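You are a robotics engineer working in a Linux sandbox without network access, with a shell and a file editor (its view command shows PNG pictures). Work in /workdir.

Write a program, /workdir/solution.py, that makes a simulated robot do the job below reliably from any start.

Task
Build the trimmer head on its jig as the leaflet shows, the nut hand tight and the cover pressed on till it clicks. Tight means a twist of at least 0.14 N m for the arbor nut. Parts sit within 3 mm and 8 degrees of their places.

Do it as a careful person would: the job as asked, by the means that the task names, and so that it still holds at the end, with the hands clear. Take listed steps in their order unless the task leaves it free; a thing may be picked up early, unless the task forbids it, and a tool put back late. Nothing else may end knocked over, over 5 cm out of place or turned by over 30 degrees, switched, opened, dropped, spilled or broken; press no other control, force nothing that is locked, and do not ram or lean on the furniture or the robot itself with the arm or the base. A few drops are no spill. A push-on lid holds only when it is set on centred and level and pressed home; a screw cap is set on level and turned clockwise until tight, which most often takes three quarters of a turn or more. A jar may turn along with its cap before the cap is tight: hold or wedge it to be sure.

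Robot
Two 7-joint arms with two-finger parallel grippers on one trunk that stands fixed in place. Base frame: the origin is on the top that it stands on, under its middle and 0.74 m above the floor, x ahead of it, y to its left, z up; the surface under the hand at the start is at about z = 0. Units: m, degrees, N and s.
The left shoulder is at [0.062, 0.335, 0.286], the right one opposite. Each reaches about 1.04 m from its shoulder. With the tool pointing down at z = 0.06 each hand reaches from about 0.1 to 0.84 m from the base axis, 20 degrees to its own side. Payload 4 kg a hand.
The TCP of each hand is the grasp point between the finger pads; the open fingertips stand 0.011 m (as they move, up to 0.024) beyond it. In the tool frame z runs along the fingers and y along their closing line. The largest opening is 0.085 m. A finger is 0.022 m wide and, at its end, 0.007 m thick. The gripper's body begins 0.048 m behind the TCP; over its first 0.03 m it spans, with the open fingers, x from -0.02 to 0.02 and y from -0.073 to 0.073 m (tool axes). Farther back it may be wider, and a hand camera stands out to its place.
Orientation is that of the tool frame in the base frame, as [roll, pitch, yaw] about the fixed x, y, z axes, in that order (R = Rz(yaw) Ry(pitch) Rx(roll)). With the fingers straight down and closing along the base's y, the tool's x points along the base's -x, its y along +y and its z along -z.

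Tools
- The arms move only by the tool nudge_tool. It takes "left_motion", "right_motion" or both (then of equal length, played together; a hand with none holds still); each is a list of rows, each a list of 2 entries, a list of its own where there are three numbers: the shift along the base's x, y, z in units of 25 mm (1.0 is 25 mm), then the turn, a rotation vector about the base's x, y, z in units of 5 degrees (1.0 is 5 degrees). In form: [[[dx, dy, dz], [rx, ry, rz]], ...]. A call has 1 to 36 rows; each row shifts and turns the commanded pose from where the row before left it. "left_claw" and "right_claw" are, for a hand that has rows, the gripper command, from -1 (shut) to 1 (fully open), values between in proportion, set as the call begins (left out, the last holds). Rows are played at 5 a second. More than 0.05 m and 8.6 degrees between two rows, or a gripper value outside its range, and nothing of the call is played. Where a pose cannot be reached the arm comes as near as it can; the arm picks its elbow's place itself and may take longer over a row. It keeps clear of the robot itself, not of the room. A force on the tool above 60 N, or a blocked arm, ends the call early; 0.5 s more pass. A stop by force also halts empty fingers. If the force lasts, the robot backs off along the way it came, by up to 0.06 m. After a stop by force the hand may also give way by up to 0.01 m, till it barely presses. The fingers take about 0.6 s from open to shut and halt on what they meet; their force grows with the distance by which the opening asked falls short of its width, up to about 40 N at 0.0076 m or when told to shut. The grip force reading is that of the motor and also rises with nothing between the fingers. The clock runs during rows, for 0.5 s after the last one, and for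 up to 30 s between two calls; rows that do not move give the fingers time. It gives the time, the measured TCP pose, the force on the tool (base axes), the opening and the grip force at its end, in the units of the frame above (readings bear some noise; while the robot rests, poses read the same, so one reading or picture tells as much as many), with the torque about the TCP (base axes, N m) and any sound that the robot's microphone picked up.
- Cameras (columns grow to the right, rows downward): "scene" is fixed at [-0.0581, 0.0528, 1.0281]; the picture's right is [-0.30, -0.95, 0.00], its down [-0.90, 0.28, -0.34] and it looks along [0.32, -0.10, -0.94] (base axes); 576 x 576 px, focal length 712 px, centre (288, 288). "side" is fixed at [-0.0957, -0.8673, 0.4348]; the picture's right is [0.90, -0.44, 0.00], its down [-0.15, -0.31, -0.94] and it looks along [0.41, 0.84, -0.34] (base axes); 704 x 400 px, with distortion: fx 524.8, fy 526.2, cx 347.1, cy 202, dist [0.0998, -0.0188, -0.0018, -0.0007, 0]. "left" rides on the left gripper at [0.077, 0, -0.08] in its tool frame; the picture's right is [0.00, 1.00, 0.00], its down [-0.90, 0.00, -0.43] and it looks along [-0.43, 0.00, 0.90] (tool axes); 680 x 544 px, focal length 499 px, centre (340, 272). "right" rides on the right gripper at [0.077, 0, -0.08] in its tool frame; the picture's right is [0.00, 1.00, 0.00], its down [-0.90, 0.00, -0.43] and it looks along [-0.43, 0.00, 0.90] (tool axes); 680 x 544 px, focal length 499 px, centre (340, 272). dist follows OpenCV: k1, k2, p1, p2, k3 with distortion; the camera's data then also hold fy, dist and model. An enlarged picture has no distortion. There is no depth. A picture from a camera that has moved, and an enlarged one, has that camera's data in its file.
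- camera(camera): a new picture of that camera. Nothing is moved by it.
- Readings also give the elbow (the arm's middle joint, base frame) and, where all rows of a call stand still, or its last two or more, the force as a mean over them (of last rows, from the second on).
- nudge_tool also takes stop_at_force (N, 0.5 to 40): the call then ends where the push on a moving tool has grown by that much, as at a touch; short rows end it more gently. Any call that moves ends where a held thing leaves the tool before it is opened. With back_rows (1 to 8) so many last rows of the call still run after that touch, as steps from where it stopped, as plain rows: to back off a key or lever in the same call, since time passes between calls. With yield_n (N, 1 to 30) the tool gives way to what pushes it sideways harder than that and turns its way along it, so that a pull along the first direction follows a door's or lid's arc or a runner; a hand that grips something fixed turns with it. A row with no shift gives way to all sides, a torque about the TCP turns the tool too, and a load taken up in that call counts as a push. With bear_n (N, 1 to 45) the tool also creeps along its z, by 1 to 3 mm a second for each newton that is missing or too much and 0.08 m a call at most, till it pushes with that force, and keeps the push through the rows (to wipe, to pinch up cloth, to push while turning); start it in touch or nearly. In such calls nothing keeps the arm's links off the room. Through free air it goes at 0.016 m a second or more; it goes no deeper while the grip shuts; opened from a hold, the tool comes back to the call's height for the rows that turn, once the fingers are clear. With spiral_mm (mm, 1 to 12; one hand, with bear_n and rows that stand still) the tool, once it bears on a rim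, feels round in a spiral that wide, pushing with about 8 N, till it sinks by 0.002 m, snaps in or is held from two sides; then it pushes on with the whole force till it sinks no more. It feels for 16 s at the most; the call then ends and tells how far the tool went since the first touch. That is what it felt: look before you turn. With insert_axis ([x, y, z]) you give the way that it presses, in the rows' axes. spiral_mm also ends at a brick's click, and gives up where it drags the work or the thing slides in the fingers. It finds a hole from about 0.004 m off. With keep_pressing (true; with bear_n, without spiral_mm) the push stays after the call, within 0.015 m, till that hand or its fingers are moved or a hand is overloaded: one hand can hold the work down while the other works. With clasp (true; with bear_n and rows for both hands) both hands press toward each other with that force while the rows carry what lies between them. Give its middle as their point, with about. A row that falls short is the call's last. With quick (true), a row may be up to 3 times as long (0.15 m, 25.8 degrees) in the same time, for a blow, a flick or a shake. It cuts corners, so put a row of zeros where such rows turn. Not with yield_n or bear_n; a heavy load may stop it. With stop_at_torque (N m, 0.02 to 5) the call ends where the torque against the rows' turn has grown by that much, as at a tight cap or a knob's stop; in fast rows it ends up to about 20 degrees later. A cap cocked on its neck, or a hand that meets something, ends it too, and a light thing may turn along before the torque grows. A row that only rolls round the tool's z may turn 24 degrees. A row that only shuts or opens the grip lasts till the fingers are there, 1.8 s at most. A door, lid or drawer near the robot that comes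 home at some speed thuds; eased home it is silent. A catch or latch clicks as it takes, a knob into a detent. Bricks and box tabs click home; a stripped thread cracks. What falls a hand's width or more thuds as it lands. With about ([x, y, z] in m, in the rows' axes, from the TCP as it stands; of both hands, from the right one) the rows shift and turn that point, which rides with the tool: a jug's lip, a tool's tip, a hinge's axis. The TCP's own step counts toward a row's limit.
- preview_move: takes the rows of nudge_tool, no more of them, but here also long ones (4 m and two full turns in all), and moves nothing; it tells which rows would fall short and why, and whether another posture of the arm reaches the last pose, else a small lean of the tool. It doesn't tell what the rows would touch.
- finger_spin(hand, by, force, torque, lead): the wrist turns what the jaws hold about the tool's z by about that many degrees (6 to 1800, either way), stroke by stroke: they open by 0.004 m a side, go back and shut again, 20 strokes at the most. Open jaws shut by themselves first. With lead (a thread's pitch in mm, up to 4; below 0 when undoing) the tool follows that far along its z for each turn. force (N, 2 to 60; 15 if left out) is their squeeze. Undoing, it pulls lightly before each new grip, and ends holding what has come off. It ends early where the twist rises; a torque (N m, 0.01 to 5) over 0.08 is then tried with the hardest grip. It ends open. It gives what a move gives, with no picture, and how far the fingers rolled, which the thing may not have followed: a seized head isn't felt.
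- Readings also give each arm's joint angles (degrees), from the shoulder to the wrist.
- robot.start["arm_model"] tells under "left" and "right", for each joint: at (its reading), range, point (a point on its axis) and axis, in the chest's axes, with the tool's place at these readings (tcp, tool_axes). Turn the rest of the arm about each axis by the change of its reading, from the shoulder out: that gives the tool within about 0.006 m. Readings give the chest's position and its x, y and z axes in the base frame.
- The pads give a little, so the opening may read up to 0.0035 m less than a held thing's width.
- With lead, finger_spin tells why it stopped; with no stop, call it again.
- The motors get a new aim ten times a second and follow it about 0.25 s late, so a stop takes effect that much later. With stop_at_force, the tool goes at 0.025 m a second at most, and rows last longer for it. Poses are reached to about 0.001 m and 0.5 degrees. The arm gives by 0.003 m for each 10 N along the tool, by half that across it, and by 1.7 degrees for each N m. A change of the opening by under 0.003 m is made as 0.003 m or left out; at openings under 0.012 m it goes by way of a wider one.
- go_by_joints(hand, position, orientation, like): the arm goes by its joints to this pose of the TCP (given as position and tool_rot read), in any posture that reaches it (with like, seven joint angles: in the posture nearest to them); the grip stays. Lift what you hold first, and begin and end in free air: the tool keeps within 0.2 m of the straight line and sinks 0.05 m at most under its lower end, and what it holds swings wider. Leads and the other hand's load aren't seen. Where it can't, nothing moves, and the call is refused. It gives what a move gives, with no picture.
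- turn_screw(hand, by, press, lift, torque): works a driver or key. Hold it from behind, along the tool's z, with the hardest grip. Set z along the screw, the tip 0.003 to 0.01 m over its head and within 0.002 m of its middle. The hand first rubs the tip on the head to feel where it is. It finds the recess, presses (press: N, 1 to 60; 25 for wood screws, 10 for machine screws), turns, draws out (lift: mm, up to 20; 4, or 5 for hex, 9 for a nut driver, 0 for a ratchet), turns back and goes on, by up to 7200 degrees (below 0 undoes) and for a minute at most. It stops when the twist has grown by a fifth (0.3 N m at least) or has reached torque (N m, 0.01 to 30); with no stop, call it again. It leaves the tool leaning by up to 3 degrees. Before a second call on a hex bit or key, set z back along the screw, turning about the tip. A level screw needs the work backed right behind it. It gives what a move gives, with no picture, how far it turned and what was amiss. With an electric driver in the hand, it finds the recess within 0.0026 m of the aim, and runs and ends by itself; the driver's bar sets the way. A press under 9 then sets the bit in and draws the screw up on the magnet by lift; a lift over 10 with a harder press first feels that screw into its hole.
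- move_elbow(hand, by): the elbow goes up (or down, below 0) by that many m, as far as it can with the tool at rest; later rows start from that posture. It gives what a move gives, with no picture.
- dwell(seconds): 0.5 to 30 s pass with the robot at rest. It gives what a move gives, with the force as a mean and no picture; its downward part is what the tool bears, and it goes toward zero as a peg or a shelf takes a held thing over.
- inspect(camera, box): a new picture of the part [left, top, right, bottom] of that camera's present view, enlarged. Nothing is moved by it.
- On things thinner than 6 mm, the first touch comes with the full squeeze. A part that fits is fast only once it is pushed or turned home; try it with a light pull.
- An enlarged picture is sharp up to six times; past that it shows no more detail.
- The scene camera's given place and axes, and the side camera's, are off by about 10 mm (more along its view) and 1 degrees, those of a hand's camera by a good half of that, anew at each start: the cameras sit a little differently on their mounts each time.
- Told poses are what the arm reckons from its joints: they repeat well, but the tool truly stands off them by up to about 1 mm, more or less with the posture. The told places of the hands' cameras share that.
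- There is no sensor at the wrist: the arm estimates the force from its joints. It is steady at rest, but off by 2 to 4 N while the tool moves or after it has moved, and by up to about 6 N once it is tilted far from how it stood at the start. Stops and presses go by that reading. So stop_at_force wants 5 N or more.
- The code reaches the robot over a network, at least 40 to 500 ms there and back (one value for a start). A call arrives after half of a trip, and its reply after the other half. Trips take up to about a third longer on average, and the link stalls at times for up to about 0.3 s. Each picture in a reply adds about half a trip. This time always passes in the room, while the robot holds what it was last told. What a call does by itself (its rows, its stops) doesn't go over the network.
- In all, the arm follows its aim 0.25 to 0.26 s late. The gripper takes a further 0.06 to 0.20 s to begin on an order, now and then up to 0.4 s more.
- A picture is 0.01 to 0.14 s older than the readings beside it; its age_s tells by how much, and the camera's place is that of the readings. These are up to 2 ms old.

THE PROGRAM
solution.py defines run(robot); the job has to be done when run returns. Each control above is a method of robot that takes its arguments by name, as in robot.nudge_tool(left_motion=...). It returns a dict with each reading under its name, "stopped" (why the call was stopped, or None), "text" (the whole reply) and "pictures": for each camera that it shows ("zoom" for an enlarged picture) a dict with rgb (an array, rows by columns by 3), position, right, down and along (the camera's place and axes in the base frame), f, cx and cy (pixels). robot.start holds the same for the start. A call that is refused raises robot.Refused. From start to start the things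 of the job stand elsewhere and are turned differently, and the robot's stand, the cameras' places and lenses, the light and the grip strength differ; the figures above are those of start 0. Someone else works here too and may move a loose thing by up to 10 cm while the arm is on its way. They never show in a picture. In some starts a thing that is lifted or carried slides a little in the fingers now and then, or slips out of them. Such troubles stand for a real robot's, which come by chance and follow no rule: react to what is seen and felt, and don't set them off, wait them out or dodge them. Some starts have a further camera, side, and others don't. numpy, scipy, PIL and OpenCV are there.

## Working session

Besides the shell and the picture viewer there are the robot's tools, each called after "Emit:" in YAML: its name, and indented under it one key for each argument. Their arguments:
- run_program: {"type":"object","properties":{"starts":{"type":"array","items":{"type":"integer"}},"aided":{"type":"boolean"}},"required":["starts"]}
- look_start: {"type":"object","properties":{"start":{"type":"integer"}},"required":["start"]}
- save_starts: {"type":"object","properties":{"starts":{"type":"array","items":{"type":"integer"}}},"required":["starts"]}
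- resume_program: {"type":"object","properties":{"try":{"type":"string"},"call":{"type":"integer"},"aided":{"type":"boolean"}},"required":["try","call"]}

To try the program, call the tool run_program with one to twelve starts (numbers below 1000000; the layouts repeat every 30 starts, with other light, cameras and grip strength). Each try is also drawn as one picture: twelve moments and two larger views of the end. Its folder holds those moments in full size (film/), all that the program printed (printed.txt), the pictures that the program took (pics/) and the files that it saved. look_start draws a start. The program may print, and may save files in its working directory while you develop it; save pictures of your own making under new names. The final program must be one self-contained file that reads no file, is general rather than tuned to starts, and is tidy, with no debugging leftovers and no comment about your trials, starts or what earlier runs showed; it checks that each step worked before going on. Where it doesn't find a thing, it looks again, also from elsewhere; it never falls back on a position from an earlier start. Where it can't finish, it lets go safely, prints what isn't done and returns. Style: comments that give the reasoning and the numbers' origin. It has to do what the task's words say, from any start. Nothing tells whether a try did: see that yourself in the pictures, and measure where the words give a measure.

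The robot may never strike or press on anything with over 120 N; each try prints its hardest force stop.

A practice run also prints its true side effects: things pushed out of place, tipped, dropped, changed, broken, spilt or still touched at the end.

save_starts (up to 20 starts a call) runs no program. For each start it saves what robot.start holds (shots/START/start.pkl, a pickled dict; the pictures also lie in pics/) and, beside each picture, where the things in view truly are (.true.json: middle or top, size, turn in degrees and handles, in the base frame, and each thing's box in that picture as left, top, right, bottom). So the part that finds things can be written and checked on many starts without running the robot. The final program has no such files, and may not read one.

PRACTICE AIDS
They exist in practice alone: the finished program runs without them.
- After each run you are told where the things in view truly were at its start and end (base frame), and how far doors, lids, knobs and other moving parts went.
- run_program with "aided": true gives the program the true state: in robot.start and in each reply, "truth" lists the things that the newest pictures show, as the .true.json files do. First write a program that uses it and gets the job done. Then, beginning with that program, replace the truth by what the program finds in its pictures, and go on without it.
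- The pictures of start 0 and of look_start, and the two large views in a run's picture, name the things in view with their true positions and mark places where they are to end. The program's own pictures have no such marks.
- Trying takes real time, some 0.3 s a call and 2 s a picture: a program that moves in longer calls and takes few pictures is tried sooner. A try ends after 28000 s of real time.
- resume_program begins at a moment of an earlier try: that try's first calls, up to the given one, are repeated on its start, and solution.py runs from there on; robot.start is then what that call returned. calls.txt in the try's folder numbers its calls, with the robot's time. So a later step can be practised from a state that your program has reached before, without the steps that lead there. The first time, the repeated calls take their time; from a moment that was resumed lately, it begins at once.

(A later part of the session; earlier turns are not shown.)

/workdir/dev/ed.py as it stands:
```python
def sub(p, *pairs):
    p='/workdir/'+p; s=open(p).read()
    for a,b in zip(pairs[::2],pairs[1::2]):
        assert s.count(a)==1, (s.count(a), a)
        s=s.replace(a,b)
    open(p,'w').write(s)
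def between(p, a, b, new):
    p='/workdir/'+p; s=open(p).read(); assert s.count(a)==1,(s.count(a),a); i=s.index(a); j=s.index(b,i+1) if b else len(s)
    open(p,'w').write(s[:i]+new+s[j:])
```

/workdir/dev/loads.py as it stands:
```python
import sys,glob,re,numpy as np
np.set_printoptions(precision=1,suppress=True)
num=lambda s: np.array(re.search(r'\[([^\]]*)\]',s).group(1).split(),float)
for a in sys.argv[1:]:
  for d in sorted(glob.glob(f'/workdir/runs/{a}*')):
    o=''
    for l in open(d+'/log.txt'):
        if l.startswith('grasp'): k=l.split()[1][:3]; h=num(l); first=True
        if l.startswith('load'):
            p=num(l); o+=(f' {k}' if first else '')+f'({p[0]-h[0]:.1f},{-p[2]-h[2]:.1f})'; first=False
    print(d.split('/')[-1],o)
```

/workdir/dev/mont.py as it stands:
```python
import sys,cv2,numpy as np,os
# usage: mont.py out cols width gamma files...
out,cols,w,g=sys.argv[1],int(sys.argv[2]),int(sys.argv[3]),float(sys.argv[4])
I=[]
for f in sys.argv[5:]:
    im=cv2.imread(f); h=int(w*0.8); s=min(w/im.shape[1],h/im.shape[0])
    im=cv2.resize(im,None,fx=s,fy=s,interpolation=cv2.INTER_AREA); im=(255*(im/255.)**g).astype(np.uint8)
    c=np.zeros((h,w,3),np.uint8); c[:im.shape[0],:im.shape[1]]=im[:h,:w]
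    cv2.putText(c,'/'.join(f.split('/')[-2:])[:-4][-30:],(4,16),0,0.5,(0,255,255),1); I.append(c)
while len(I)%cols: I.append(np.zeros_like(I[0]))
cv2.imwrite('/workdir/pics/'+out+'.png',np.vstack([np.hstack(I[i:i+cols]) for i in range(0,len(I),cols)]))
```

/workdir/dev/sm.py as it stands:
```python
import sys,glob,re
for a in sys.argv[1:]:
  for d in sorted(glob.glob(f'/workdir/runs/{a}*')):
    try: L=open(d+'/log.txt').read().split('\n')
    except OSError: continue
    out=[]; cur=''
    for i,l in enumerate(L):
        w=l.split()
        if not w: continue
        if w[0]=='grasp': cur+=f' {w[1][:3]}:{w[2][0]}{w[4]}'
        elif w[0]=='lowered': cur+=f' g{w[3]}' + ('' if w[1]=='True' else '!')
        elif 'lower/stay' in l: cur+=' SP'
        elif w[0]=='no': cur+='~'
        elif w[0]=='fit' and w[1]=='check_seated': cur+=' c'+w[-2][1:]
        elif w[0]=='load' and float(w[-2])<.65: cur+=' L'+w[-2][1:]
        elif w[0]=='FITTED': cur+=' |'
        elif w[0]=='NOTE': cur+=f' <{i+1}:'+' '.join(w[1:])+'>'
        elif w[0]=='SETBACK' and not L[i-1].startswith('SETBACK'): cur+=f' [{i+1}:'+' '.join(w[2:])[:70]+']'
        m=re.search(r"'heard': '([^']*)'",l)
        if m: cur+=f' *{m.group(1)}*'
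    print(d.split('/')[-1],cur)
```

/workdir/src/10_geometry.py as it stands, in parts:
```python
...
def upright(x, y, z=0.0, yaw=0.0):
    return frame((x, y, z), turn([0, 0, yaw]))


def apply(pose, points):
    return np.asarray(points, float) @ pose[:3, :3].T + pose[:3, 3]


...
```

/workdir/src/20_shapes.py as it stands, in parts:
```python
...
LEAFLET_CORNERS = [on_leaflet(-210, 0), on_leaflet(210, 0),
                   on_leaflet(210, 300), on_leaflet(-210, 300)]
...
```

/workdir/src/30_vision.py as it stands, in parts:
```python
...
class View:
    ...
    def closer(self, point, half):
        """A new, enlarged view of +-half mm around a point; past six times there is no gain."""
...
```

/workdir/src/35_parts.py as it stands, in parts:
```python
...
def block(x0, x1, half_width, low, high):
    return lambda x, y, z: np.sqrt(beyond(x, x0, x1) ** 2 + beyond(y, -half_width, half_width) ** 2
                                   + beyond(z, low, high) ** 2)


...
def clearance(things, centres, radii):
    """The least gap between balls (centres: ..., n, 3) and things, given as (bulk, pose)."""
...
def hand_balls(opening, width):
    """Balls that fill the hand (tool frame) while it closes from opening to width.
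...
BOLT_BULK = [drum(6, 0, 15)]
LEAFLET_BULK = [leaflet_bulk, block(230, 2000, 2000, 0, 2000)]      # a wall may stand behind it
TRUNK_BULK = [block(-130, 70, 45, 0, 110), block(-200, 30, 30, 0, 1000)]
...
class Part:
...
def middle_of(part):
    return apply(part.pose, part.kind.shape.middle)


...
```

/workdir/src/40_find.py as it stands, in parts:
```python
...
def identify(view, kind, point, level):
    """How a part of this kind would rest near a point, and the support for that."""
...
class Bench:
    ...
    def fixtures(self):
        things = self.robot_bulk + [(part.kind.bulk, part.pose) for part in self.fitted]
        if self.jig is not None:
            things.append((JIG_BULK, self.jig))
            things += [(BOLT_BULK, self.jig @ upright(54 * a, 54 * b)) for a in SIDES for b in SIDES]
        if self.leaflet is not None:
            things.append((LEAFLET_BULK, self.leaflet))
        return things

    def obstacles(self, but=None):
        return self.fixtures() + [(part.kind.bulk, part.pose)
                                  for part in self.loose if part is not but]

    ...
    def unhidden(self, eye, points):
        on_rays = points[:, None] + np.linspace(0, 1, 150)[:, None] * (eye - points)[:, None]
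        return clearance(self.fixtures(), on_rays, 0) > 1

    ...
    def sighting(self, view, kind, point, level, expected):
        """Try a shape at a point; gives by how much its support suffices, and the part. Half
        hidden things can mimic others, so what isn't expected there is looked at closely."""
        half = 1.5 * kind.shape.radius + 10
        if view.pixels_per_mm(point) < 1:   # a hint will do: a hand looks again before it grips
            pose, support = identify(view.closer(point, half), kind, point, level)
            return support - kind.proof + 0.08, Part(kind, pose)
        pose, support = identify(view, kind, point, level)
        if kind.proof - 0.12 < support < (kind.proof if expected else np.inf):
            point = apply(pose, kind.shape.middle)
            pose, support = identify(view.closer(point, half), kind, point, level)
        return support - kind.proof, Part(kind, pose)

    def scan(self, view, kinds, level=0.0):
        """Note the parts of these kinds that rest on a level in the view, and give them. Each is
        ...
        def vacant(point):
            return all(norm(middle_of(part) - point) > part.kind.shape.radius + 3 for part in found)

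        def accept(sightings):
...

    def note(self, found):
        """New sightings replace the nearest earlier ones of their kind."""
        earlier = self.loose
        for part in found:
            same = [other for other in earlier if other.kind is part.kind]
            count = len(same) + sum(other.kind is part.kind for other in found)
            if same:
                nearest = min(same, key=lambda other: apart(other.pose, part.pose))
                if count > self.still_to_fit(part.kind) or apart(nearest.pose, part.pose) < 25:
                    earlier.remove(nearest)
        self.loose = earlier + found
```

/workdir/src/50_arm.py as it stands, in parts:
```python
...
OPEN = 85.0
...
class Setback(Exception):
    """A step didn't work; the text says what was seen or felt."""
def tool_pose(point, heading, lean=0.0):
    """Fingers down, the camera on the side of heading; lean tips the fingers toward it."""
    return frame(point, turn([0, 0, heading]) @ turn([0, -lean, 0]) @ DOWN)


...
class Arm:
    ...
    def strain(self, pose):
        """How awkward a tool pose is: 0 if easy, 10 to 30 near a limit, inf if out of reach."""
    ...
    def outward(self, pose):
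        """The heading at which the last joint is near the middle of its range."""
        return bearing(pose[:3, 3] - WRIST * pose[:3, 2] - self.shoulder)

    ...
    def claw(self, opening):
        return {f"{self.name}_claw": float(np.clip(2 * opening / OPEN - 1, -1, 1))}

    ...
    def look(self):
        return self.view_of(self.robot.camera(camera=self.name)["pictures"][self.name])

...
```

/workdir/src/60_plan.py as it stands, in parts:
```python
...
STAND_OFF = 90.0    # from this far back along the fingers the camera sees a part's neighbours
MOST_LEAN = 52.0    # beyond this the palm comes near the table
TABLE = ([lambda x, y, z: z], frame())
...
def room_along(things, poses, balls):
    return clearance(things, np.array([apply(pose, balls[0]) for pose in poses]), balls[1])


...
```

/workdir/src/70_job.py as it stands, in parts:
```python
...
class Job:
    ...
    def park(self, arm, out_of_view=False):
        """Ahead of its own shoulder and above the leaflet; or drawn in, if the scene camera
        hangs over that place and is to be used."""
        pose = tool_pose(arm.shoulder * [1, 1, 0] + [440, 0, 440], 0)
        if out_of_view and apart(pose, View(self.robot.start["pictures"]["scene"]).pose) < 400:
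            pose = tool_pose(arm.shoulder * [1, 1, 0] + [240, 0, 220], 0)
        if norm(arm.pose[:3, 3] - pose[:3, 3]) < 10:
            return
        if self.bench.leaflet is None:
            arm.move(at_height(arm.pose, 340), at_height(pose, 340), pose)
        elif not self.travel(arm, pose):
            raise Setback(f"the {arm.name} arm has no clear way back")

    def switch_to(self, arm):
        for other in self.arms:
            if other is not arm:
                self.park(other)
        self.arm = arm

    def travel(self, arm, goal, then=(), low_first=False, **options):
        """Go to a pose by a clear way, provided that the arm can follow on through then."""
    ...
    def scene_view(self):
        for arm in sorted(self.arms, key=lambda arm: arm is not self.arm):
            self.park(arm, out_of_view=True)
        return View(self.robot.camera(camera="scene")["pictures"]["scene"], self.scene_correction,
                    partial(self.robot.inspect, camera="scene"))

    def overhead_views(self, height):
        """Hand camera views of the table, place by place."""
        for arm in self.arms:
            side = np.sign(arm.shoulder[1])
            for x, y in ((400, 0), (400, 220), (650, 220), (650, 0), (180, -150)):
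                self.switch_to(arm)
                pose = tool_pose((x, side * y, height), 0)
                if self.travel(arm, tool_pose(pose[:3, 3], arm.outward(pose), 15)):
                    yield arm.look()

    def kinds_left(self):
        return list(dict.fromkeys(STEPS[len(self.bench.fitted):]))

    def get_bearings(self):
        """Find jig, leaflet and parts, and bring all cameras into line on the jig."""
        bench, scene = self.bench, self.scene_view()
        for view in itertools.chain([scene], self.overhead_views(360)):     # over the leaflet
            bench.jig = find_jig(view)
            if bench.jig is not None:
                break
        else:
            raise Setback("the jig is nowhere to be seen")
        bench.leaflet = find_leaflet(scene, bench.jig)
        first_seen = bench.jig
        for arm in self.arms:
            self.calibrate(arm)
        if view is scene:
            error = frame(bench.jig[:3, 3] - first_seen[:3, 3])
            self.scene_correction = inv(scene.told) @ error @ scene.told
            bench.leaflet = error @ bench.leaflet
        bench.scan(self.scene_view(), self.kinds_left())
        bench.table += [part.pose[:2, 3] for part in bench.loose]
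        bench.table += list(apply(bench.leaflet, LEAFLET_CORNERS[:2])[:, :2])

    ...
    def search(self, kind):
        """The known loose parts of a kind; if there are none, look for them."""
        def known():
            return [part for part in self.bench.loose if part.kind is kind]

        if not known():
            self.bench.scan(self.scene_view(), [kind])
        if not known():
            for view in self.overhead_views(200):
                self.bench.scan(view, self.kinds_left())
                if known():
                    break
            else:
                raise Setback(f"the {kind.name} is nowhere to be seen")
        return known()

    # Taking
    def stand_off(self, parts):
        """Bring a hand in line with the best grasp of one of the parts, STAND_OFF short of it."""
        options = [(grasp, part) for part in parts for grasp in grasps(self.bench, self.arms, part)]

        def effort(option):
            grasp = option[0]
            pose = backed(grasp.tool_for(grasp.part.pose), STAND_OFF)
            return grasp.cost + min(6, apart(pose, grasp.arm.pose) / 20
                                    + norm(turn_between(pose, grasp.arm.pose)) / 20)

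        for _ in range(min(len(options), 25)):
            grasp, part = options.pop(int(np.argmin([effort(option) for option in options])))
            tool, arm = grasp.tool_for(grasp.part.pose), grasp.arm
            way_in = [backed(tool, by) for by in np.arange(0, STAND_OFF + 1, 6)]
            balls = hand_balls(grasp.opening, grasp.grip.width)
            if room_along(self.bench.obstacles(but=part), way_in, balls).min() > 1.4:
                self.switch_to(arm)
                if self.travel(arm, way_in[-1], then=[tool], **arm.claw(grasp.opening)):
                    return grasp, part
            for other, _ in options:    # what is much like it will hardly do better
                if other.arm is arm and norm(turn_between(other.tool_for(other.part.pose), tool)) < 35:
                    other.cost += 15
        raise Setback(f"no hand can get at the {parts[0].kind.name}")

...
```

Emit:
run_program:
  starts: [0,4,6,7,8,9,10,11]

```text
start 0: the program ran to its end; ended at 453 s after 223 calls; force stops 0; side effects: none; picture: runs/024_start0/film.png
truly, at the start (base frame, m): head housing middle [0.246, 0.149, 0.018], turned 158.0 degrees; line eyelet middle [0.215, -0.301, 0.008], turned 174.0 degrees; line eyelet middle [0.383, 0.088, 0.008], turned 132.0 degrees; head spring middle [0.143, 0.293, 0.012], turned -135.0 degrees; wound spool middle [0.376, -0.212, 0.018], turned 178.0 degrees; bump knob middle [0.018, -0.218, 0.014], turned 175.0 degrees; arbor nut middle [0.217, -0.06, 0.008], turned -58.0 degrees; head cover middle [0.334, -0.405, 0.01], turned -83.0 degrees; leaflet middle [0.606, -0.108, 0.133], turned -91.0 degrees
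truly, at the end (base frame, m): head housing middle [0.305, -0.1, 0.063], turned -90.0 degrees; line eyelet middle [0.215, -0.301, 0.008], turned 174.0 degrees; line eyelet middle [0.305, -0.053, 0.073], turned 89.0 degrees; head spring middle [0.143, 0.293, 0.012], turned -135.0 degrees; wound spool middle [0.376, -0.212, 0.018], turned 178.0 degrees; bump knob middle [0.018, -0.218, 0.014], turned 175.0 degrees; arbor nut middle [0.305, -0.1, 0.061], turned -78.0 degrees; head cover middle [0.334, -0.405, 0.01], turned -83.0 degrees
Trying again: the eyelet is nowhere to be seen.
Trying again: the eyelet is nowhere to be seen.
Trying again: the eyelet is nowhere to be seen.
Trying again: the eyelet is nowhere to be seen.
Stopped, as the eyelet couldn't be fitted. Not fitted: eyelet, spring, spool, knob, cover.

start 4: the program ran to its end; ended at 605 s after 260 calls; force stops 0; side effects: none; picture: runs/024_start4/film.png
truly, at the start (base frame, m): head housing middle [0.175, 0.109, 0.018], turned -165.0 degrees; line eyelet middle [0.401, 0.013, 0.008], turned 46.0 degrees; line eyelet middle [0.222, -0.083, 0.008], turned 59.0 degrees; head spring middle [0.251, 0.379, 0.012], turned -115.0 degrees; wound spool middle [0.34, -0.173, 0.018], turned -85.0 degrees; bump knob middle [0.2, -0.177, 0.014], turned -3.0 degrees; arbor nut middle [0.232, -0.282, 0.008], turned -88.0 degrees; head cover middle [0.345, -0.394, 0.01], turned -160.0 degrees; leaflet middle [0.569, 0.073, 0.133], turned -99.0 degrees
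truly, at the end (base frame, m): head housing middle [0.305, -0.05, 0.063], turned -90.0 degrees; line eyelet middle [0.305, -0.002, 0.073], turned 90.0 degrees; line eyelet middle [0.305, -0.098, 0.073], turned 90.0 degrees; head spring middle [0.305, -0.049, 0.061], turned -106.0 degrees; wound spool middle [0.305, -0.049, 0.071], turned -85.0 degrees; bump knob middle [0.305, -0.049, 0.091], turned -4.0 degrees; arbor nut middle [0.305, -0.05, 0.061], turned -92.0 degrees; head cover middle [0.305, -0.05, 0.086], turned -160.0 degrees; leaflet middle [0.569, 0.073, 0.133], turned -99.0 degrees
The trimmer head is built.

start 6: the program ran to its end; ended at 125 s after 92 calls; force stops 0; side effects: none; picture: runs/024_start6/film.png
truly, at the start (base frame, m): head housing middle [0.29, 0.117, 0.018], turned 158.0 degrees; line eyelet middle [0.278, -0.32, 0.008], turned -157.0 degrees; line eyelet middle [0.265, -0.017, 0.008], turned 125.0 degrees; head spring middle [0.213, -0.085, 0.012], turned -179.0 degrees; wound spool middle [0.228, -0.23, 0.018], turned -90.0 degrees; bump knob middle [0.298, -0.389, 0.014], turned 145.0 degrees; arbor nut middle [0.432, -0.128, 0.008], turned -157.0 degrees; head cover middle [0.483, -0.328, 0.01], turned -144.0 degrees; leaflet middle [0.668, -0.001, 0.133], turned -89.0 degrees
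truly, at the end (base frame, m): head housing middle [0.355, -0.05, 0.063], turned 90.0 degrees; line eyelet middle [0.278, -0.32, 0.008], turned -157.0 degrees; line eyelet middle [0.265, -0.017, 0.008], turned 125.0 degrees; head spring middle [0.213, -0.085, 0.012], turned -179.0 degrees; wound spool middle [0.228, -0.23, 0.018], turned -90.0 degrees; bump knob middle [0.298, -0.389, 0.014], turned 145.0 degrees; arbor nut middle [0.432, -0.128, 0.008], turned -157.0 degrees; head cover middle [0.483, -0.328, 0.01], turned -144.0 degrees
Trying again: no hand can get at the nut.
Trying again: no hand can get at the nut.
Trying again: no hand can get at the nut.
Trying again: no hand can get at the nut.
Stopped, as the nut couldn't be fitted. Not fitted: nut, eyelet, eyelet, spring, spool, knob, cover.

start 7: the program ran to its end; ended at 105 s after 78 calls; force stops 0; side effects: none; picture: runs/024_start7/film.png
truly, at the start (base frame, m): head housing middle [0.349, 0.227, 0.018], turned -32.0 degrees; line eyelet middle [0.441, -0.135, 0.008], turned 91.0 degrees; line eyelet middle [0.098, -0.058, 0.008], turned 135.0 degrees; head spring middle [0.149, 0.24, 0.012], turned -145.0 degrees; wound spool middle [0.167, -0.236, 0.018], turned 59.0 degrees; bump knob middle [0.247, 0.055, 0.014], turned -107.0 degrees; arbor nut middle [0.112, -0.003, 0.008], turned 47.0 degrees; head cover middle [0.427, -0.332, 0.01], turned -114.0 degrees; leaflet middle [0.617, 0.117, 0.133], turned -83.0 degrees
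truly, at the end (base frame, m): head housing middle [0.354, 0.0, 0.063], turned -90.0 degrees; line eyelet middle [0.441, -0.135, 0.008], turned 91.0 degrees; line eyelet middle [0.098, -0.058, 0.008], turned 135.0 degrees; head spring middle [0.149, 0.24, 0.012], turned -145.0 degrees; wound spool middle [0.167, -0.236, 0.018], turned 59.0 degrees; bump knob middle [0.247, 0.055, 0.014], turned -107.0 degrees; arbor nut middle [0.112, -0.003, 0.008], turned 47.0 degrees; head cover middle [0.427, -0.332, 0.01], turned -114.0 degrees; leaflet middle [0.617, 0.117, 0.133], turned -83.0 degrees
Trying again: no hand can get at the nut.
Trying again: no hand can get at the nut.
Trying again: no hand can get at the nut.
Trying again: no hand can get at the nut.
Stopped, as the nut couldn't be fitted. Not fitted: nut, eyelet, eyelet, spring, spool, knob, cover.

start 8: the program ran to its end; ended at 557 s after 366 calls; force stops 0; side effects: none; picture: runs/024_start8/film.png
truly, at the start (base frame, m): head housing middle [0.315, 0.227, 0.018], turned 104.0 degrees; line eyelet middle [0.237, 0.122, 0.008], turned 100.0 degrees; line eyelet middle [0.357, -0.176, 0.008], turned 94.0 degrees; head spring middle [0.054, 0.217, 0.012], turned 142.0 degrees; wound spool middle [0.225, -0.116, 0.018], turned 161.0 degrees; bump knob middle [0.233, -0.237, 0.014], turned -114.0 degrees; arbor nut middle [0.179, 0.246, 0.008], turned 33.0 degrees; head cover middle [0.406, -0.261, 0.01], turned 1.0 degrees; leaflet middle [0.548, 0.106, 0.133], turned -93.0 degrees
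truly, at the end (base frame, m): head housing middle [0.255, 0.05, 0.063], turned 91.0 degrees; line eyelet middle [0.237, 0.19, 0.004], turned -120.0 degrees; line eyelet middle [0.255, 0.002, 0.073], turned 92.0 degrees; head spring middle [0.054, 0.217, 0.012], turned 142.0 degrees; wound spool middle [0.225, -0.116, 0.018], turned 161.0 degrees; bump knob middle [0.233, -0.237, 0.014], turned -114.0 degrees; arbor nut middle [0.255, 0.05, 0.061], turned 26.0 degrees; head cover middle [0.406, -0.261, 0.01], turned 1.0 degrees; leaflet middle [0.548, 0.106, 0.133], turned -93.0 degrees
Trying again: the right arm didn't get there: stopped in row 4 (right hand): the held thing left the tool; the commanded pose is now the measured one.
Trying again: the eyelet can't be gripped the way it goes in.
Trying again: the eyelet can't be gripped the way it goes in.
Trying again: the eyelet can't be gripped the way it goes in.
Stopped, as the eyelet couldn't be fitted. Not fitted: eyelet, spring, spool, knob, cover.

start 9: the program ran to its end; ended at 464 s after 239 calls; force stops 0; side effects: none; picture: runs/024_start9/film.png
truly, at the start (base frame, m): head housing middle [0.406, 0.262, 0.018], turned 132.0 degrees; line eyelet middle [0.237, -0.084, 0.008], turned -131.0 degrees; line eyelet middle [0.38, -0.164, 0.008], turned 45.0 degrees; head spring middle [0.223, 0.159, 0.012], turned 5.0 degrees; wound spool middle [0.414, -0.042, 0.018], turned 144.0 degrees; bump knob middle [0.272, -0.191, 0.014], turned -32.0 degrees; arbor nut middle [0.204, 0.246, 0.008], turned -179.0 degrees; head cover middle [0.517, -0.226, 0.01], turned -158.0 degrees; leaflet middle [0.635, 0.237, 0.133], turned -96.0 degrees
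truly, at the end (base frame, m): head housing middle [0.355, 0.1, 0.063], turned 90.0 degrees; line eyelet middle [0.355, 0.147, 0.073], turned -89.0 degrees; line eyelet middle [0.356, 0.052, 0.073], turned 91.0 degrees; head spring middle [0.355, 0.1, 0.061], turned 3.0 degrees; wound spool middle [0.356, 0.1, 0.071], turned 145.0 degrees; bump knob middle [0.356, 0.1, 0.091], turned -31.0 degrees; arbor nut middle [0.355, 0.1, 0.061], turned 176.0 degrees; head cover middle [0.355, 0.1, 0.086], turned -159.0 degrees; leaflet middle [0.635, 0.237, 0.133], turned -96.0 degrees
The trimmer head is built.

start 10: the program ran to its end; ended at 31 s after 17 calls; force stops 0; side effects: none; picture: runs/024_start10/film.png
truly, at the start (base frame, m): head housing middle [0.888, 0.041, 0.018], turned -106.0 degrees; line eyelet middle [0.474, 0.223, 0.008], turned -19.0 degrees; line eyelet middle [0.519, 0.13, 0.008], turned 176.0 degrees; head spring middle [0.775, 0.18, 0.012], turned -76.0 degrees; wound spool middle [0.651, 0.093, 0.018], turned -27.0 degrees; bump knob middle [0.421, 0.003, 0.014], turned -50.0 degrees; arbor nut middle [0.66, -0.124, 0.008], turned 26.0 degrees; head cover middle [0.32, 0.233, 0.01], turned -101.0 degrees; leaflet middle [0.719, -0.287, 0.133], turned 169.0 degrees
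truly, at the end (base frame, m): head housing middle [0.888, 0.041, 0.018], turned -106.0 degrees; line eyelet middle [0.474, 0.223, 0.008], turned -19.0 degrees; line eyelet middle [0.519, 0.13, 0.008], turned 176.0 degrees; head spring middle [0.775, 0.18, 0.012], turned -76.0 degrees; wound spool middle [0.651, 0.093, 0.018], turned -27.0 degrees; bump knob middle [0.421, 0.003, 0.014], turned -50.0 degrees; arbor nut middle [0.66, -0.124, 0.008], turned 26.0 degrees; head cover middle [0.32, 0.233, 0.01], turned -101.0 degrees; leaflet middle [0.719, -0.287, 0.133], turned 169.0 degrees
Stopped, as the right camera doesn't make out the jig. Not fitted: housing, nut, eyelet, eyelet, spring, spool, knob, cover.

start 11: the program ran to its end; ended at 227 s after 211 calls; force stops 0; side effects: none; picture: runs/024_start11/film.png
truly, at the start (base frame, m): head housing middle [0.346, 0.364, 0.018], turned -154.0 degrees; line eyelet middle [0.315, 0.003, 0.008], turned 123.0 degrees; line eyelet middle [0.3, -0.157, 0.008], turned -141.0 degrees; head spring middle [0.311, 0.214, 0.012], turned -96.0 degrees; wound spool middle [0.177, 0.032, 0.018], turned -5.0 degrees; bump knob middle [0.131, -0.165, 0.014], turned -151.0 degrees; arbor nut middle [0.126, 0.143, 0.008], turned 112.0 degrees; head cover middle [0.485, -0.17, 0.01], turned -176.0 degrees; leaflet middle [0.592, 0.213, 0.133], turned -86.0 degrees
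truly, at the end (base frame, m): head housing middle [0.346, 0.364, 0.018], turned -154.0 degrees; line eyelet middle [0.315, 0.003, 0.008], turned 123.0 degrees; line eyelet middle [0.3, -0.157, 0.008], turned -141.0 degrees; head spring middle [0.311, 0.214, 0.012], turned -96.0 degrees; wound spool middle [0.177, 0.032, 0.018], turned -5.0 degrees; bump knob middle [0.131, -0.165, 0.014], turned -151.0 degrees; arbor nut middle [0.126, 0.143, 0.008], turned 112.0 degrees; head cover middle [0.485, -0.17, 0.01], turned -176.0 degrees; leaflet middle [0.592, 0.213, 0.133], turned -86.0 degrees
Trying again: the housing is nowhere to be seen.
Trying again: the housing is nowhere to be seen.
Trying again: the housing is nowhere to be seen.
Trying again: the housing is nowhere to be seen.
Stopped, as the housing couldn't be fitted. Not fitted: housing, nut, eyelet, eyelet, spring, spool, knob, cover.
```

```bash
cd /workdir; python3 dev/sm.py 024 | cut -c1-420; for s in 0 6 7 11; do echo == $s; grep -v '^\.' runs/024_start$s/log.txt | grep 'scan\|no way' | grep -v 'scan -> ' | cut -c1-220 | head -7; done; echo == 10; cut -c1-400 runs/024_start10/log.txt | tail -12
```

```text
024_start0  hou:r0 g-0.3 c.87 | nut:r23 g7.5 c.95 | eye:r0 g0.4 c.94 | [100:the eyelet is nowhere to be seen] [120:the eyelet is nowhere to be seen] [140:the eyelet is nowhere to be seen] [160:the eyelet is nowhere to be seen]
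024_start10  [11:the right camera doesn't make out the jig]
024_start11  [34:the housing is nowhere to be seen] [54:the housing is nowhere to be seen] [74:the housing is nowhere to be seen] [94:the housing is nowhere to be seen]
024_start4  hou:r0 g-0.5 c.78 | nut:l0 SP g5.9 c.00 | eye:l14 g-0.9 c.90 | eye:l123 eye:l0 g-1.1 c.97 | spr:r105 spr:r1 g0.1 c.91 | spo:l0 SP g-1.2 c.82 | kno:l0 g7.0 c.75 | cov:r12 g-0.1 *snap* c.74 |
024_start6  hou:l0 g-1.0 c.79 | nut:l127 nut:r129 [49:no hand can get at the nut] [53:no hand can get at the nut] [57:no hand can get at the nut] [61:no hand can get at the nut]
024_start7  hou:r0 g-0.2 c.81 | [40:no hand can get at the nut] [44:no hand can get at the nut] [48:no hand can get at the nut] [52:no hand can get at the nut]
024_start8  hou:r0 g-0.5 c.94 | nut:r0 g7.3 c.99 | eye:r0 L.57 g-0.1 c.96 | eye:r132 eye:r1 [118:the right arm didn't get there: stopped in row 4 (right hand): the hel] eye:r300 eye:r300 eye:r300 eye:r300 [189:the eyelet can't be gripped the way it goes in] eye:r300 eye:r300 eye:r300 eye:r300 [258:the eyelet can't be gripped the way it goes in] eye:r300 eye:r300 eye:r300 eye:r300 [322:the eyelet can't be gripped the 
024_start9  hou:l0 g-0.6 c.76 | nut:r0 g7.3 c.97 | eye:l0 g-1.7 c.95 | eye:l0 g-1.6 c.89 | spr:r0 g-0.5 c.91 | spo:l0 g-1.3 c.83 | kno:l0 g7.4 c.72 | cov:r0 g0.8 *snap* c.82 |
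== 0
scan hou(239,153)0.78 eye(384,92)0.81 spr(140,301)0.70 -> ['hou', 'eye', 'spr'] 1.5s #1
scan hou(246,149)0.85 nut(218,-60)0.91 nut(217,-62)0.97 -> ['hou', 'nut'] 0.9s #2
scan nut(217,-60)0.90 -> ['nut'] 0.4s #7
scan eye(384,88)0.84 -> ['eye'] 0.7s #12
scan spr(140,301)0.65 -> ['spr'] 0.2s #17
scan spo(375,-211)0.40 spo(374,-213)0.89 -> ['spo'] 0.9s #18
scan spo(375,-215)0.77 sprF(347,-117)0.50 kno(17,-216)0.80 kno(18,-216)0.90 -> ['spo', 'kno'] 1.1s #21
== 6
scan hou(291,119)0.84 nut(430,-129)0.92 eye(265,-15)0.68 eye(271,-318)0.78 spr(213,-80)0.69 spo(223,-229)0.90 kno(290,-388)0.87 cov(479,-332)0.90 -> ['spo', 'cov', 'kno', 'hou', 'nut', 'eye', 'spr', 'eye'] 2.0s #1
scan hou(291,116)0.76 eye(266,-18)0.86 nut(285,172)0.45 nut(279,174)0.56 nutF(226,139)0.60 nutF(225,141)0.56 -> ['hou', 'eye', 'nut'] 1.7s #2
scan spo(231,-225)0.88 spr(215,-82)0.84 eye(266,-16)0.70 nut(-19,207)0.40 nutF(199,-328)0.50 eye(-154,29)0.54 eyeF(-98,55)0.48 eye(-72,72)0.43 -> ['spo', 'spr', 'eye', 'eye', 'nut'] 2.0s #7
scan kno(299,-389)0.87 spo(229,-230)0.88 nutF(-20,-69)0.52 nutF(-30,-61)0.57 eye(278,-320)0.82 eye(278,-320)0.95 eye(-204,-485)0.47 eye(-158,-477)0.51 sprF(-14,-83)0.55 sprF(-22,-464)0.40 -> ['spo', 'kno', 'eye', 'eye', 
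== 7
scan hou(340,231)0.58 nut(106,-5)0.86 eye(93,-62)0.71 eye(446,-138)0.77 spr(141,242)0.69 kno(243,56)0.56 -> ['nut', 'eye', 'hou', 'eye', 'spr', 'kno', 'cov'] 2.1s #1
scan hou(348,228)0.83 nutF(408,60)0.70 nutF(408,61)0.55 nutF(289,253)0.43 nutF(294,251)0.44 nutF(289,236)0.46 -> ['hou', 'nut'] 1.7s #2
== 11
scan nutF(365,332)0.43 eye(300,-154)0.83 eye(315,5)0.84 spr(311,212)0.76 spo(181,36)0.80 kno(134,-162)0.91 cov(483,-167)0.63 -> ['kno', 'spo', 'eye', 'eye', 'cov', 'spr'] 2.3s #1
scan kno(134,-162)0.91 spo(181,36)0.81 eye(315,4)0.72 eye(299,-154)0.81 cov(483,-167)0.62 spr(311,212)0.80 -> ['kno', 'spo', 'eye', 'spr', 'cov', 'eye'] 1.5s #2
scan eye(301,-160)0.71 eye(314,1)0.54 eye(314,1)0.95 cov(486,-168)0.64 -> ['eye', 'eye', 'cov'] 2.3s #3
scan spr(310,211)0.60 nut(322,214)0.40 -> ['spr'] 0.8s #4
scan kno(130,-166)0.91 eye(296,-157)0.51 eye(299,-156)0.90 nutF(199,35)0.52 -> ['kno', 'eye'] 1.5s #5
scan eye(315,3)0.64 cov(485,-171)0.92 nutF(249,79)0.52 -> ['cov', 'eye'] 1.5s #6
scan eye(300,-157)0.55 eye(300,-157)0.91 cov(485,-170)0.85 -> ['cov', 'eye'] 0.7s #7
== 10
. l 0.0 __init__/__init__ [410.9 206. 335. ] h-180 t0 F [0. 0. 0.] w85.2
. r 0.0 __init__/__init__ [ 420.1 -186.7 351.3] h180 t0 F [0. 0. 0.] w85.2
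. l 6.0 park/move [295.3 334.8 220.6] h0 t0 F [-0. 0. -1.] w85.2
. r 11.6 park/move [ 498.1 -333.7 440.9] h0 t0 F [ 0. -1. 1.] w85.2
. l 17.6 travel/move [540.2 2.5 139.9] h-155 t1 F [-0. -0. -1.] w85.2
. l 20.8 travel/move [531.7 32.4 127.2] h-74 t15 F [-0. 1. -1.] w85.2
. l 24.5 travel/move [582. 7.6 184.3] h6 t15 F [1. 1. 0.] w85.2
. l 27.8 travel/move [539.4 4.1 139.4] h86 t0 F [ 0. -1. -1.] w85.2
cal left [-3.1 1.3 10.8 -0.3 0.6 -1.3] [550.6 -5.8 0. 0. 0. -89. ]
. l 31.0 travel/move [495.3 335.4 440.5] h-0 t0 F [-1. 0. 1.] w85.2
SETBACK calibrate the right camera doesn't make out the jig
```

```bash
cd /workdir && python3 dev/mont.py a 3 450 1 runs/024_start0/d001* runs/024_start11/d001* runs/024_start7/d001* runs/024_start6/d002* runs/024_start7/d002* runs/024_start10/pics/005_scene.png
```

```text
(no output)
```

View /workdir/pics/a.png

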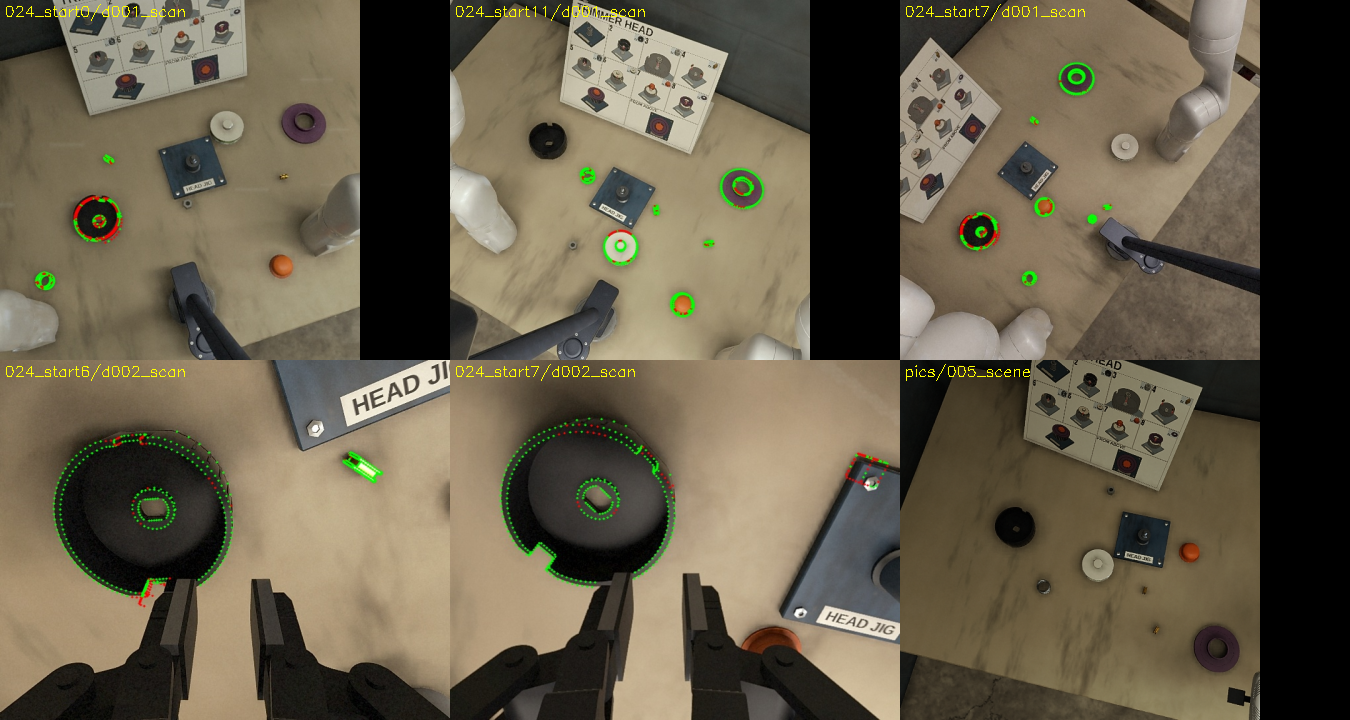

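```bash
cd /workdir && sed -n 108,140p runs/024_start8/log.txt | cut -c1-220; python3 dev/loads.py 024; grep -n 'check_seated nut' -B12 runs/024_start4/log.txt | cut -c1-200
```

```text
. r 325.5 travel/move [236. 188.4 118.7] h-0 t0 F [ 0. -0. -0.] w23.2
grasp eyelet right cost 1 open 23 fits stands [ 0. -0. 29.3]
scan eye(237,190)0.71 -> ['eye'] 0.8s #21
. r 327.4 add/move [236.7 190.6 45.6] h1 t0 F [ 0. -1. 1.] w23.2
fit take eyelet [237. 190. 0.1 0. 0. 0.5] 0.97 #22
. r 329.0 add/feel [236.8 190.2 29.9] h1 t0 F [ 0. -1. 0.] w23.2
. r 330.7 set_jaws/stay [236.8 190.1 29.7] h0 t0 F [ 0. -1. 1.] w7.3
. r 332.7 add/move [236.8 189.7 85.5] h1 t0 F [ 0. -1. -0.] w7.3
load [ -0.4 0. -29.9 0.4 -0.1 0. ] 0.76 #23
. r 334.6 travel/move [245.8 147.1 120.8] h0 t0 F [ 0. -0. -0.] w0.0 {'stopped': 'stopped in row 4 (right hand): the held thing left the tool; the commanded pose is now the measured one'}
SETBACK add the right arm didn't get there: stopped in row 4 (right hand): the held thing left the tool; the commanded pose is now the measured one
. r 336.1 set_jaws/stay [245.7 147.1 120.8] h0 t0 F [1. 0. 0.] w8.0
. r 336.9 recover/move [245.8 147.6 165. ] h0 t0 F [-1. -0. -1.] w8.0
. r 341.1 travel/move [ 501. -334.8 439.5] h0 t0 F [-1. 1. 1.] w8.0
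scan spo(226,-117)0.87 spr(55,217)0.70 cov(409,-264)0.84 eyeF(235,138)0.53 -> ['spo', 'cov', 'spr', 'eye'] 0.6s #24
. r 346.9 travel/move [240. 144.6 116.2] h61 t0 F [-0. -1. 0.] w34.0
grasp eyelet right cost 300 open 34 [-8. -0. 22.2]
scan eyeF(234,138)0.56 -> ['eye'] 0.9s #25
. r 348.9 add/move [238.3 144.7 37. ] h61 t0 F [ 1. 1. -0.] w34.0
fit take eyelet [234.4 138.1 3.6 0.5 0.9 0. 0. 1. ] 0.89 #26
. r 351.1 add/feel [237.9 146.1 25.9] h61 t0 F [ 0. -0. -0.] w34.0
. r 351.9 settle/move [238.1 144.6 25. ] h61 t0 F [-1. -0. -0.] w34.0
. r 352.6 settle/move [238.7 145.5 26.2] h61 t1 F [ 0. -1. -1.] w34.0
. r 354.4 set_jaws/stay [238.7 145.4 26.2] h61 t1 F [ 0. -0. -1.] w18.0
. r 356.4 add/move [238.9 144.6 82. ] h61 t0 F [ 1. -1. -0.] w18.0
load [ -8.7 -0.7 -22.5 1. 0. -0. 0. 1. ] 0.72 #27
. r 358.3 travel/move [235.8 190.4 70.4] h60 t1 F [-0. -0. 0.] w18.0
load [ -8.9 -0.6 -22.7 1. -0. -0. 0. 1. ] 0.76 #28
. r 359.9 set_aside/move [235.9 189.6 32.1] h60 t1 F [1. 0. 1.] w18.0
. r 361.2 set_aside/feel [235.7 190. 26.3] h60 t0 F [-0. -0. 2.] w18.0
. r 362.8 set_jaws/stay [235.6 189.8 25.9] h60 t0 F [ 0. 1. -0.] w27.5
. r 364.3 let_go/move [235.3 189.7 69.5] h60 t0 F [-0. 2. 1.] w27.5
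. r 365.5 travel/move [236.1 188.2 115.7] h60 t0 F [-1. 0. 0.] w33.5
024_start0  hou(-0.1,0.6)(-0.1,0.6) nut(-0.2,0.1)(-0.2,0.0) eye(-0.1,0.9)(-0.2,1.0)
024_start10 
024_start11 
024_start4  hou(-0.1,0.2)(-0.2,0.2) nut(-0.1,-0.3)(0.1,-0.7) eye(-0.4,0.8)(-0.4,0.8) eye(0.3,-0.3)(0.3,-0.2) eye(0.2,1.6)(0.1,1.8) spr(0.3,-0.2)(0.3,-0.2) spr(-0.6,-0.6)(-0.6,-0.7) spo(-0.5,0.0)(-0.3,-0.1) kno(-0.5,0.1)(-0.6,0.2) cov(0.1,0.6)(0.1,0.6)
024_start6  hou(-0.6,1.2)(-0.2,0.7)
024_start7  hou(0.1,0.3)(0.3,0.2)
024_start8  hou(-1.4,-0.9)(-1.4,-0.9) nut(-0.4,-0.8)(-0.5,-0.8) eye(-0.3,0.0)(-0.4,0.2) eye(-0.2,-0.3)(-1.3,1.3) eye(-0.4,0.6) eye(-0.7,0.3)(-0.9,0.5) eye(-0.5,0.2)(-0.5,0.3) eye(-0.4,0.5)(-0.2,0.4) eye(-1.3,1.6)(-1.2,1.5) eye(0.5,0.3)(0.4,0.3) eye(-0.4,0.1)(-0.5,0.2) eye(-0.4,-0.6)(-0.5,-0.5) eye(-0.8,-0.1)(-1.0,0.1) eye(-1.2,0.5)(-1.3,0.7) eye(0.5,-0.8)(0.4,-0.6) eye(0.0,0.0)(-0.1,0.1) eye(-0.7,0.6)(-1.0,0.9)
024_start9  hou(-1.0,-0.8)(-1.2,-0.5) nut(1.1,0.0)(1.3,-0.3) eye(-0.4,0.8)(-0.4,0.8) eye(0.6,1.2)(0.6,1.3) spr(0.0,0.6)(-1.5,0.9) spo(-0.1,0.8)(-0.2,1.0) kno(-0.2,0.8)(-0.4,0.9) cov(0.1,0.4)(0.2,0.4)
52-load [ 0.1 -0.5 -27.5 0.1 -0.2 59.9] 0.96 #10
53-seat [ 0.1 -0.2 0. 0. 0. 0. ]
54-. l 135.2 settle/move [304.7 -48.9 97.9] h-60 t0 F [-0. -0. -1.] w18.7
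55-. l 136.2 settle/move [306. -50. 97.9] h-60 t0 F [ 0. 1. -2.] w18.7
56-. l 138.3 lower/feel [305.2 -49.7 91.7] h-60 t0 F [-1. 1. -1.] w18.7 {'stopped': 'touch'}
57-. l 155.9 lower/stay [304.2 -49. 86.4] h-62 t2 F [-2. 1. 7.] w18.7 {'the left tool went sin': '[-0.0003, 0.0005, -0.0004]'}
58-lowered True gap 5.9 [-1. -0.1]
59-. l 219.2 fit/screw_on [304.7 -49.4 84.1] h90 t1 F [-1. -1. -1.] w29.3 {'fingers rolled': '930.0', 'strokes': '6'}
60-. l 289.3 fit/screw_on [305.2 -49.8 81.9] h90 t1 F [-1. 0. -1.] w29.3 {'fingers rolled': '900.0', 'strokes': '6'}
61-. l 327.5 fit/screw_on [304.9 -49.9 81. ] h179 t1 F [-1. 0. -0.] w29.3 {'stopped': 'the twist at the wrist rose to the torque asked for', 'fingers rolled': '322.0', 'strokes': '4'}
62-. l 329.1 set_jaws/stay [304.9 -49.8 80.9] h179 t1 F [-1. 0. -1.] w29.3
63-. l 330.2 let_go/move [304.5 -48.5 125.3] h179 t1 F [-1. 0. 0.] w29.3
64:fit check_seated nut [304.9 -49.9 52.3 0.1 0.8 -2.4] 1.00 #11
```

```bash
cd /workdir && python3 - <<'E'
exec(open('dev/ed.py').read())
sub('src/40_find.py','''        on_rays = points[:, None] + np.linspace(0, 1, 150)[:, None] * (eye - points)[:, None]
''','''        rays = (eye - points) * np.minimum(1, 400 / norm(eye - points, axis=1))[:, None]
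        on_rays = points[:, None] + np.linspace(0, 1, 100)[:, None] * rays[:, None]
''','''        if kind.proof - 0.12 < support < (kind.proof if expected else np.inf):
            point = apply(pose, kind.shape.middle)
            pose, support = identify(view.closer(point, half), kind, point, level)
        return support - kind.proof, Part(kind, pose)
''','''        if kind.proof - 0.12 < support < (kind.proof if expected else np.inf):
            point = apply(pose, kind.shape.middle)
            pose, support = identify(view.closer(point, half), kind, point, level)
        return support - kind.proof - (0 if expected else 0.12), Part(kind, pose)
''','''            return all(norm(middle_of(part) - point) > part.kind.shape.radius + 3 for part in found)
''','''            return clearance(self.fixtures(), point[None], 0) > 2 and all(
                norm(middle_of(part) - point) > part.kind.shape.radius + 3 for part in found)
''','''            things.append((LEAFLET_BULK, self.leaflet))
''','''            # A wall may stand anywhere behind both the leaflet and the arms' bases.
            marks = [*apply(self.leaflet, LEAFLET_CORNERS),
                     *(pose[:3, 3] + 70 * self.jig[:3, 0] for _, pose in self.robot_bulk)]
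            wall = apply(inv(self.jig), marks)[:, 0].max() + 30
            things += [(LEAFLET_BULK, self.leaflet), ([block(wall, 2000, 2000, 0, 2000)], self.jig)]
''','''    def note(self, found):''','''    def forget(self, kind):
        self.loose = [part for part in self.loose if part.kind is not kind]

    def note(self, found):''')
sub('src/35_parts.py','LEAFLET_BULK = [leaflet_bulk, block(230, 2000, 2000, 0, 2000)]      # a wall may stand behind it','LEAFLET_BULK = [leaflet_bulk]')
sub('src/60_plan.py','MOST_LEAN = 52.0 ','MOST_LEAN = 62.0 ')
between('src/70_job.py','    def overhead_views','    def kinds_left','''    def views_over(self, places, height):
        """Hand camera views of those places on the table that a hand can get over."""
        for x, y, *_ in places:
            poses = [(arm, tool_pose((x, y, height), arm.outward(upright(x, y)) + heading, lean))
                     for arm in self.arms for heading in (0, 70, -70) for lean in (10, 25)]
            poses.sort(key=lambda option: option[0].strain(option[1]) - 8 * (option[0] is self.arm))
            for arm, pose in poses:
                room = room_along(self.bench.obstacles(), [pose], hand_balls(OPEN, 0)).min()
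                if room > 12 and np.isfinite(arm.strain(pose)):
                    self.switch_to(arm)
                    if self.travel(arm, pose, **arm.claw(OPEN)):
                        yield arm.look()
                        break

''')
sub('src/70_job.py','''        for view in itertools.chain([scene], self.overhead_views(360)):     # over the leaflet
''','''        ahead = itertools.product((350, 600), (0, 250, -250))
        for view in itertools.chain([scene], self.views_over(ahead, 360)):  # over the leaflet
''','''        if not known():
            self.bench.scan(self.scene_view(), [kind])
        if not known():
            for view in self.overhead_views(200):
                self.bench.scan(view, self.kinds_left())
                if known():
                    break
            else:
                raise Setback(f"the {kind.name} is nowhere to be seen")
        return known()
''','''        def views():
            yield self.scene_view()
            around = [(x, y, 0) for y in (0, 280, -280) for x in (50, -170)]
            yield from self.views_over(apply(self.bench.jig, around), 220)

        for view in () if known() else views():
            self.bench.scan(view, self.kinds_left())
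            if known():
                break
        if not known():
            raise Setback(f"the {kind.name} is nowhere to be seen")
        return known()
''','''        raise Setback(f"no hand can get at''','''        self.bench.forget(parts[0].kind)    # it may have been mistaken, so look again
        raise Setback(f"no hand can get at''','arm.shoulder * [1, 1, 0] + [440, 0, 440]','arm.shoulder * [1, 0.95, 0] + [440, 0, 440]')
E
./build.sh; sed -i "s/cur+=' c'+w\[-2\]\[1:\]/cur+=' c'+w[-2].lstrip('0')/" dev/sm.py
```

```text
(no output)
```

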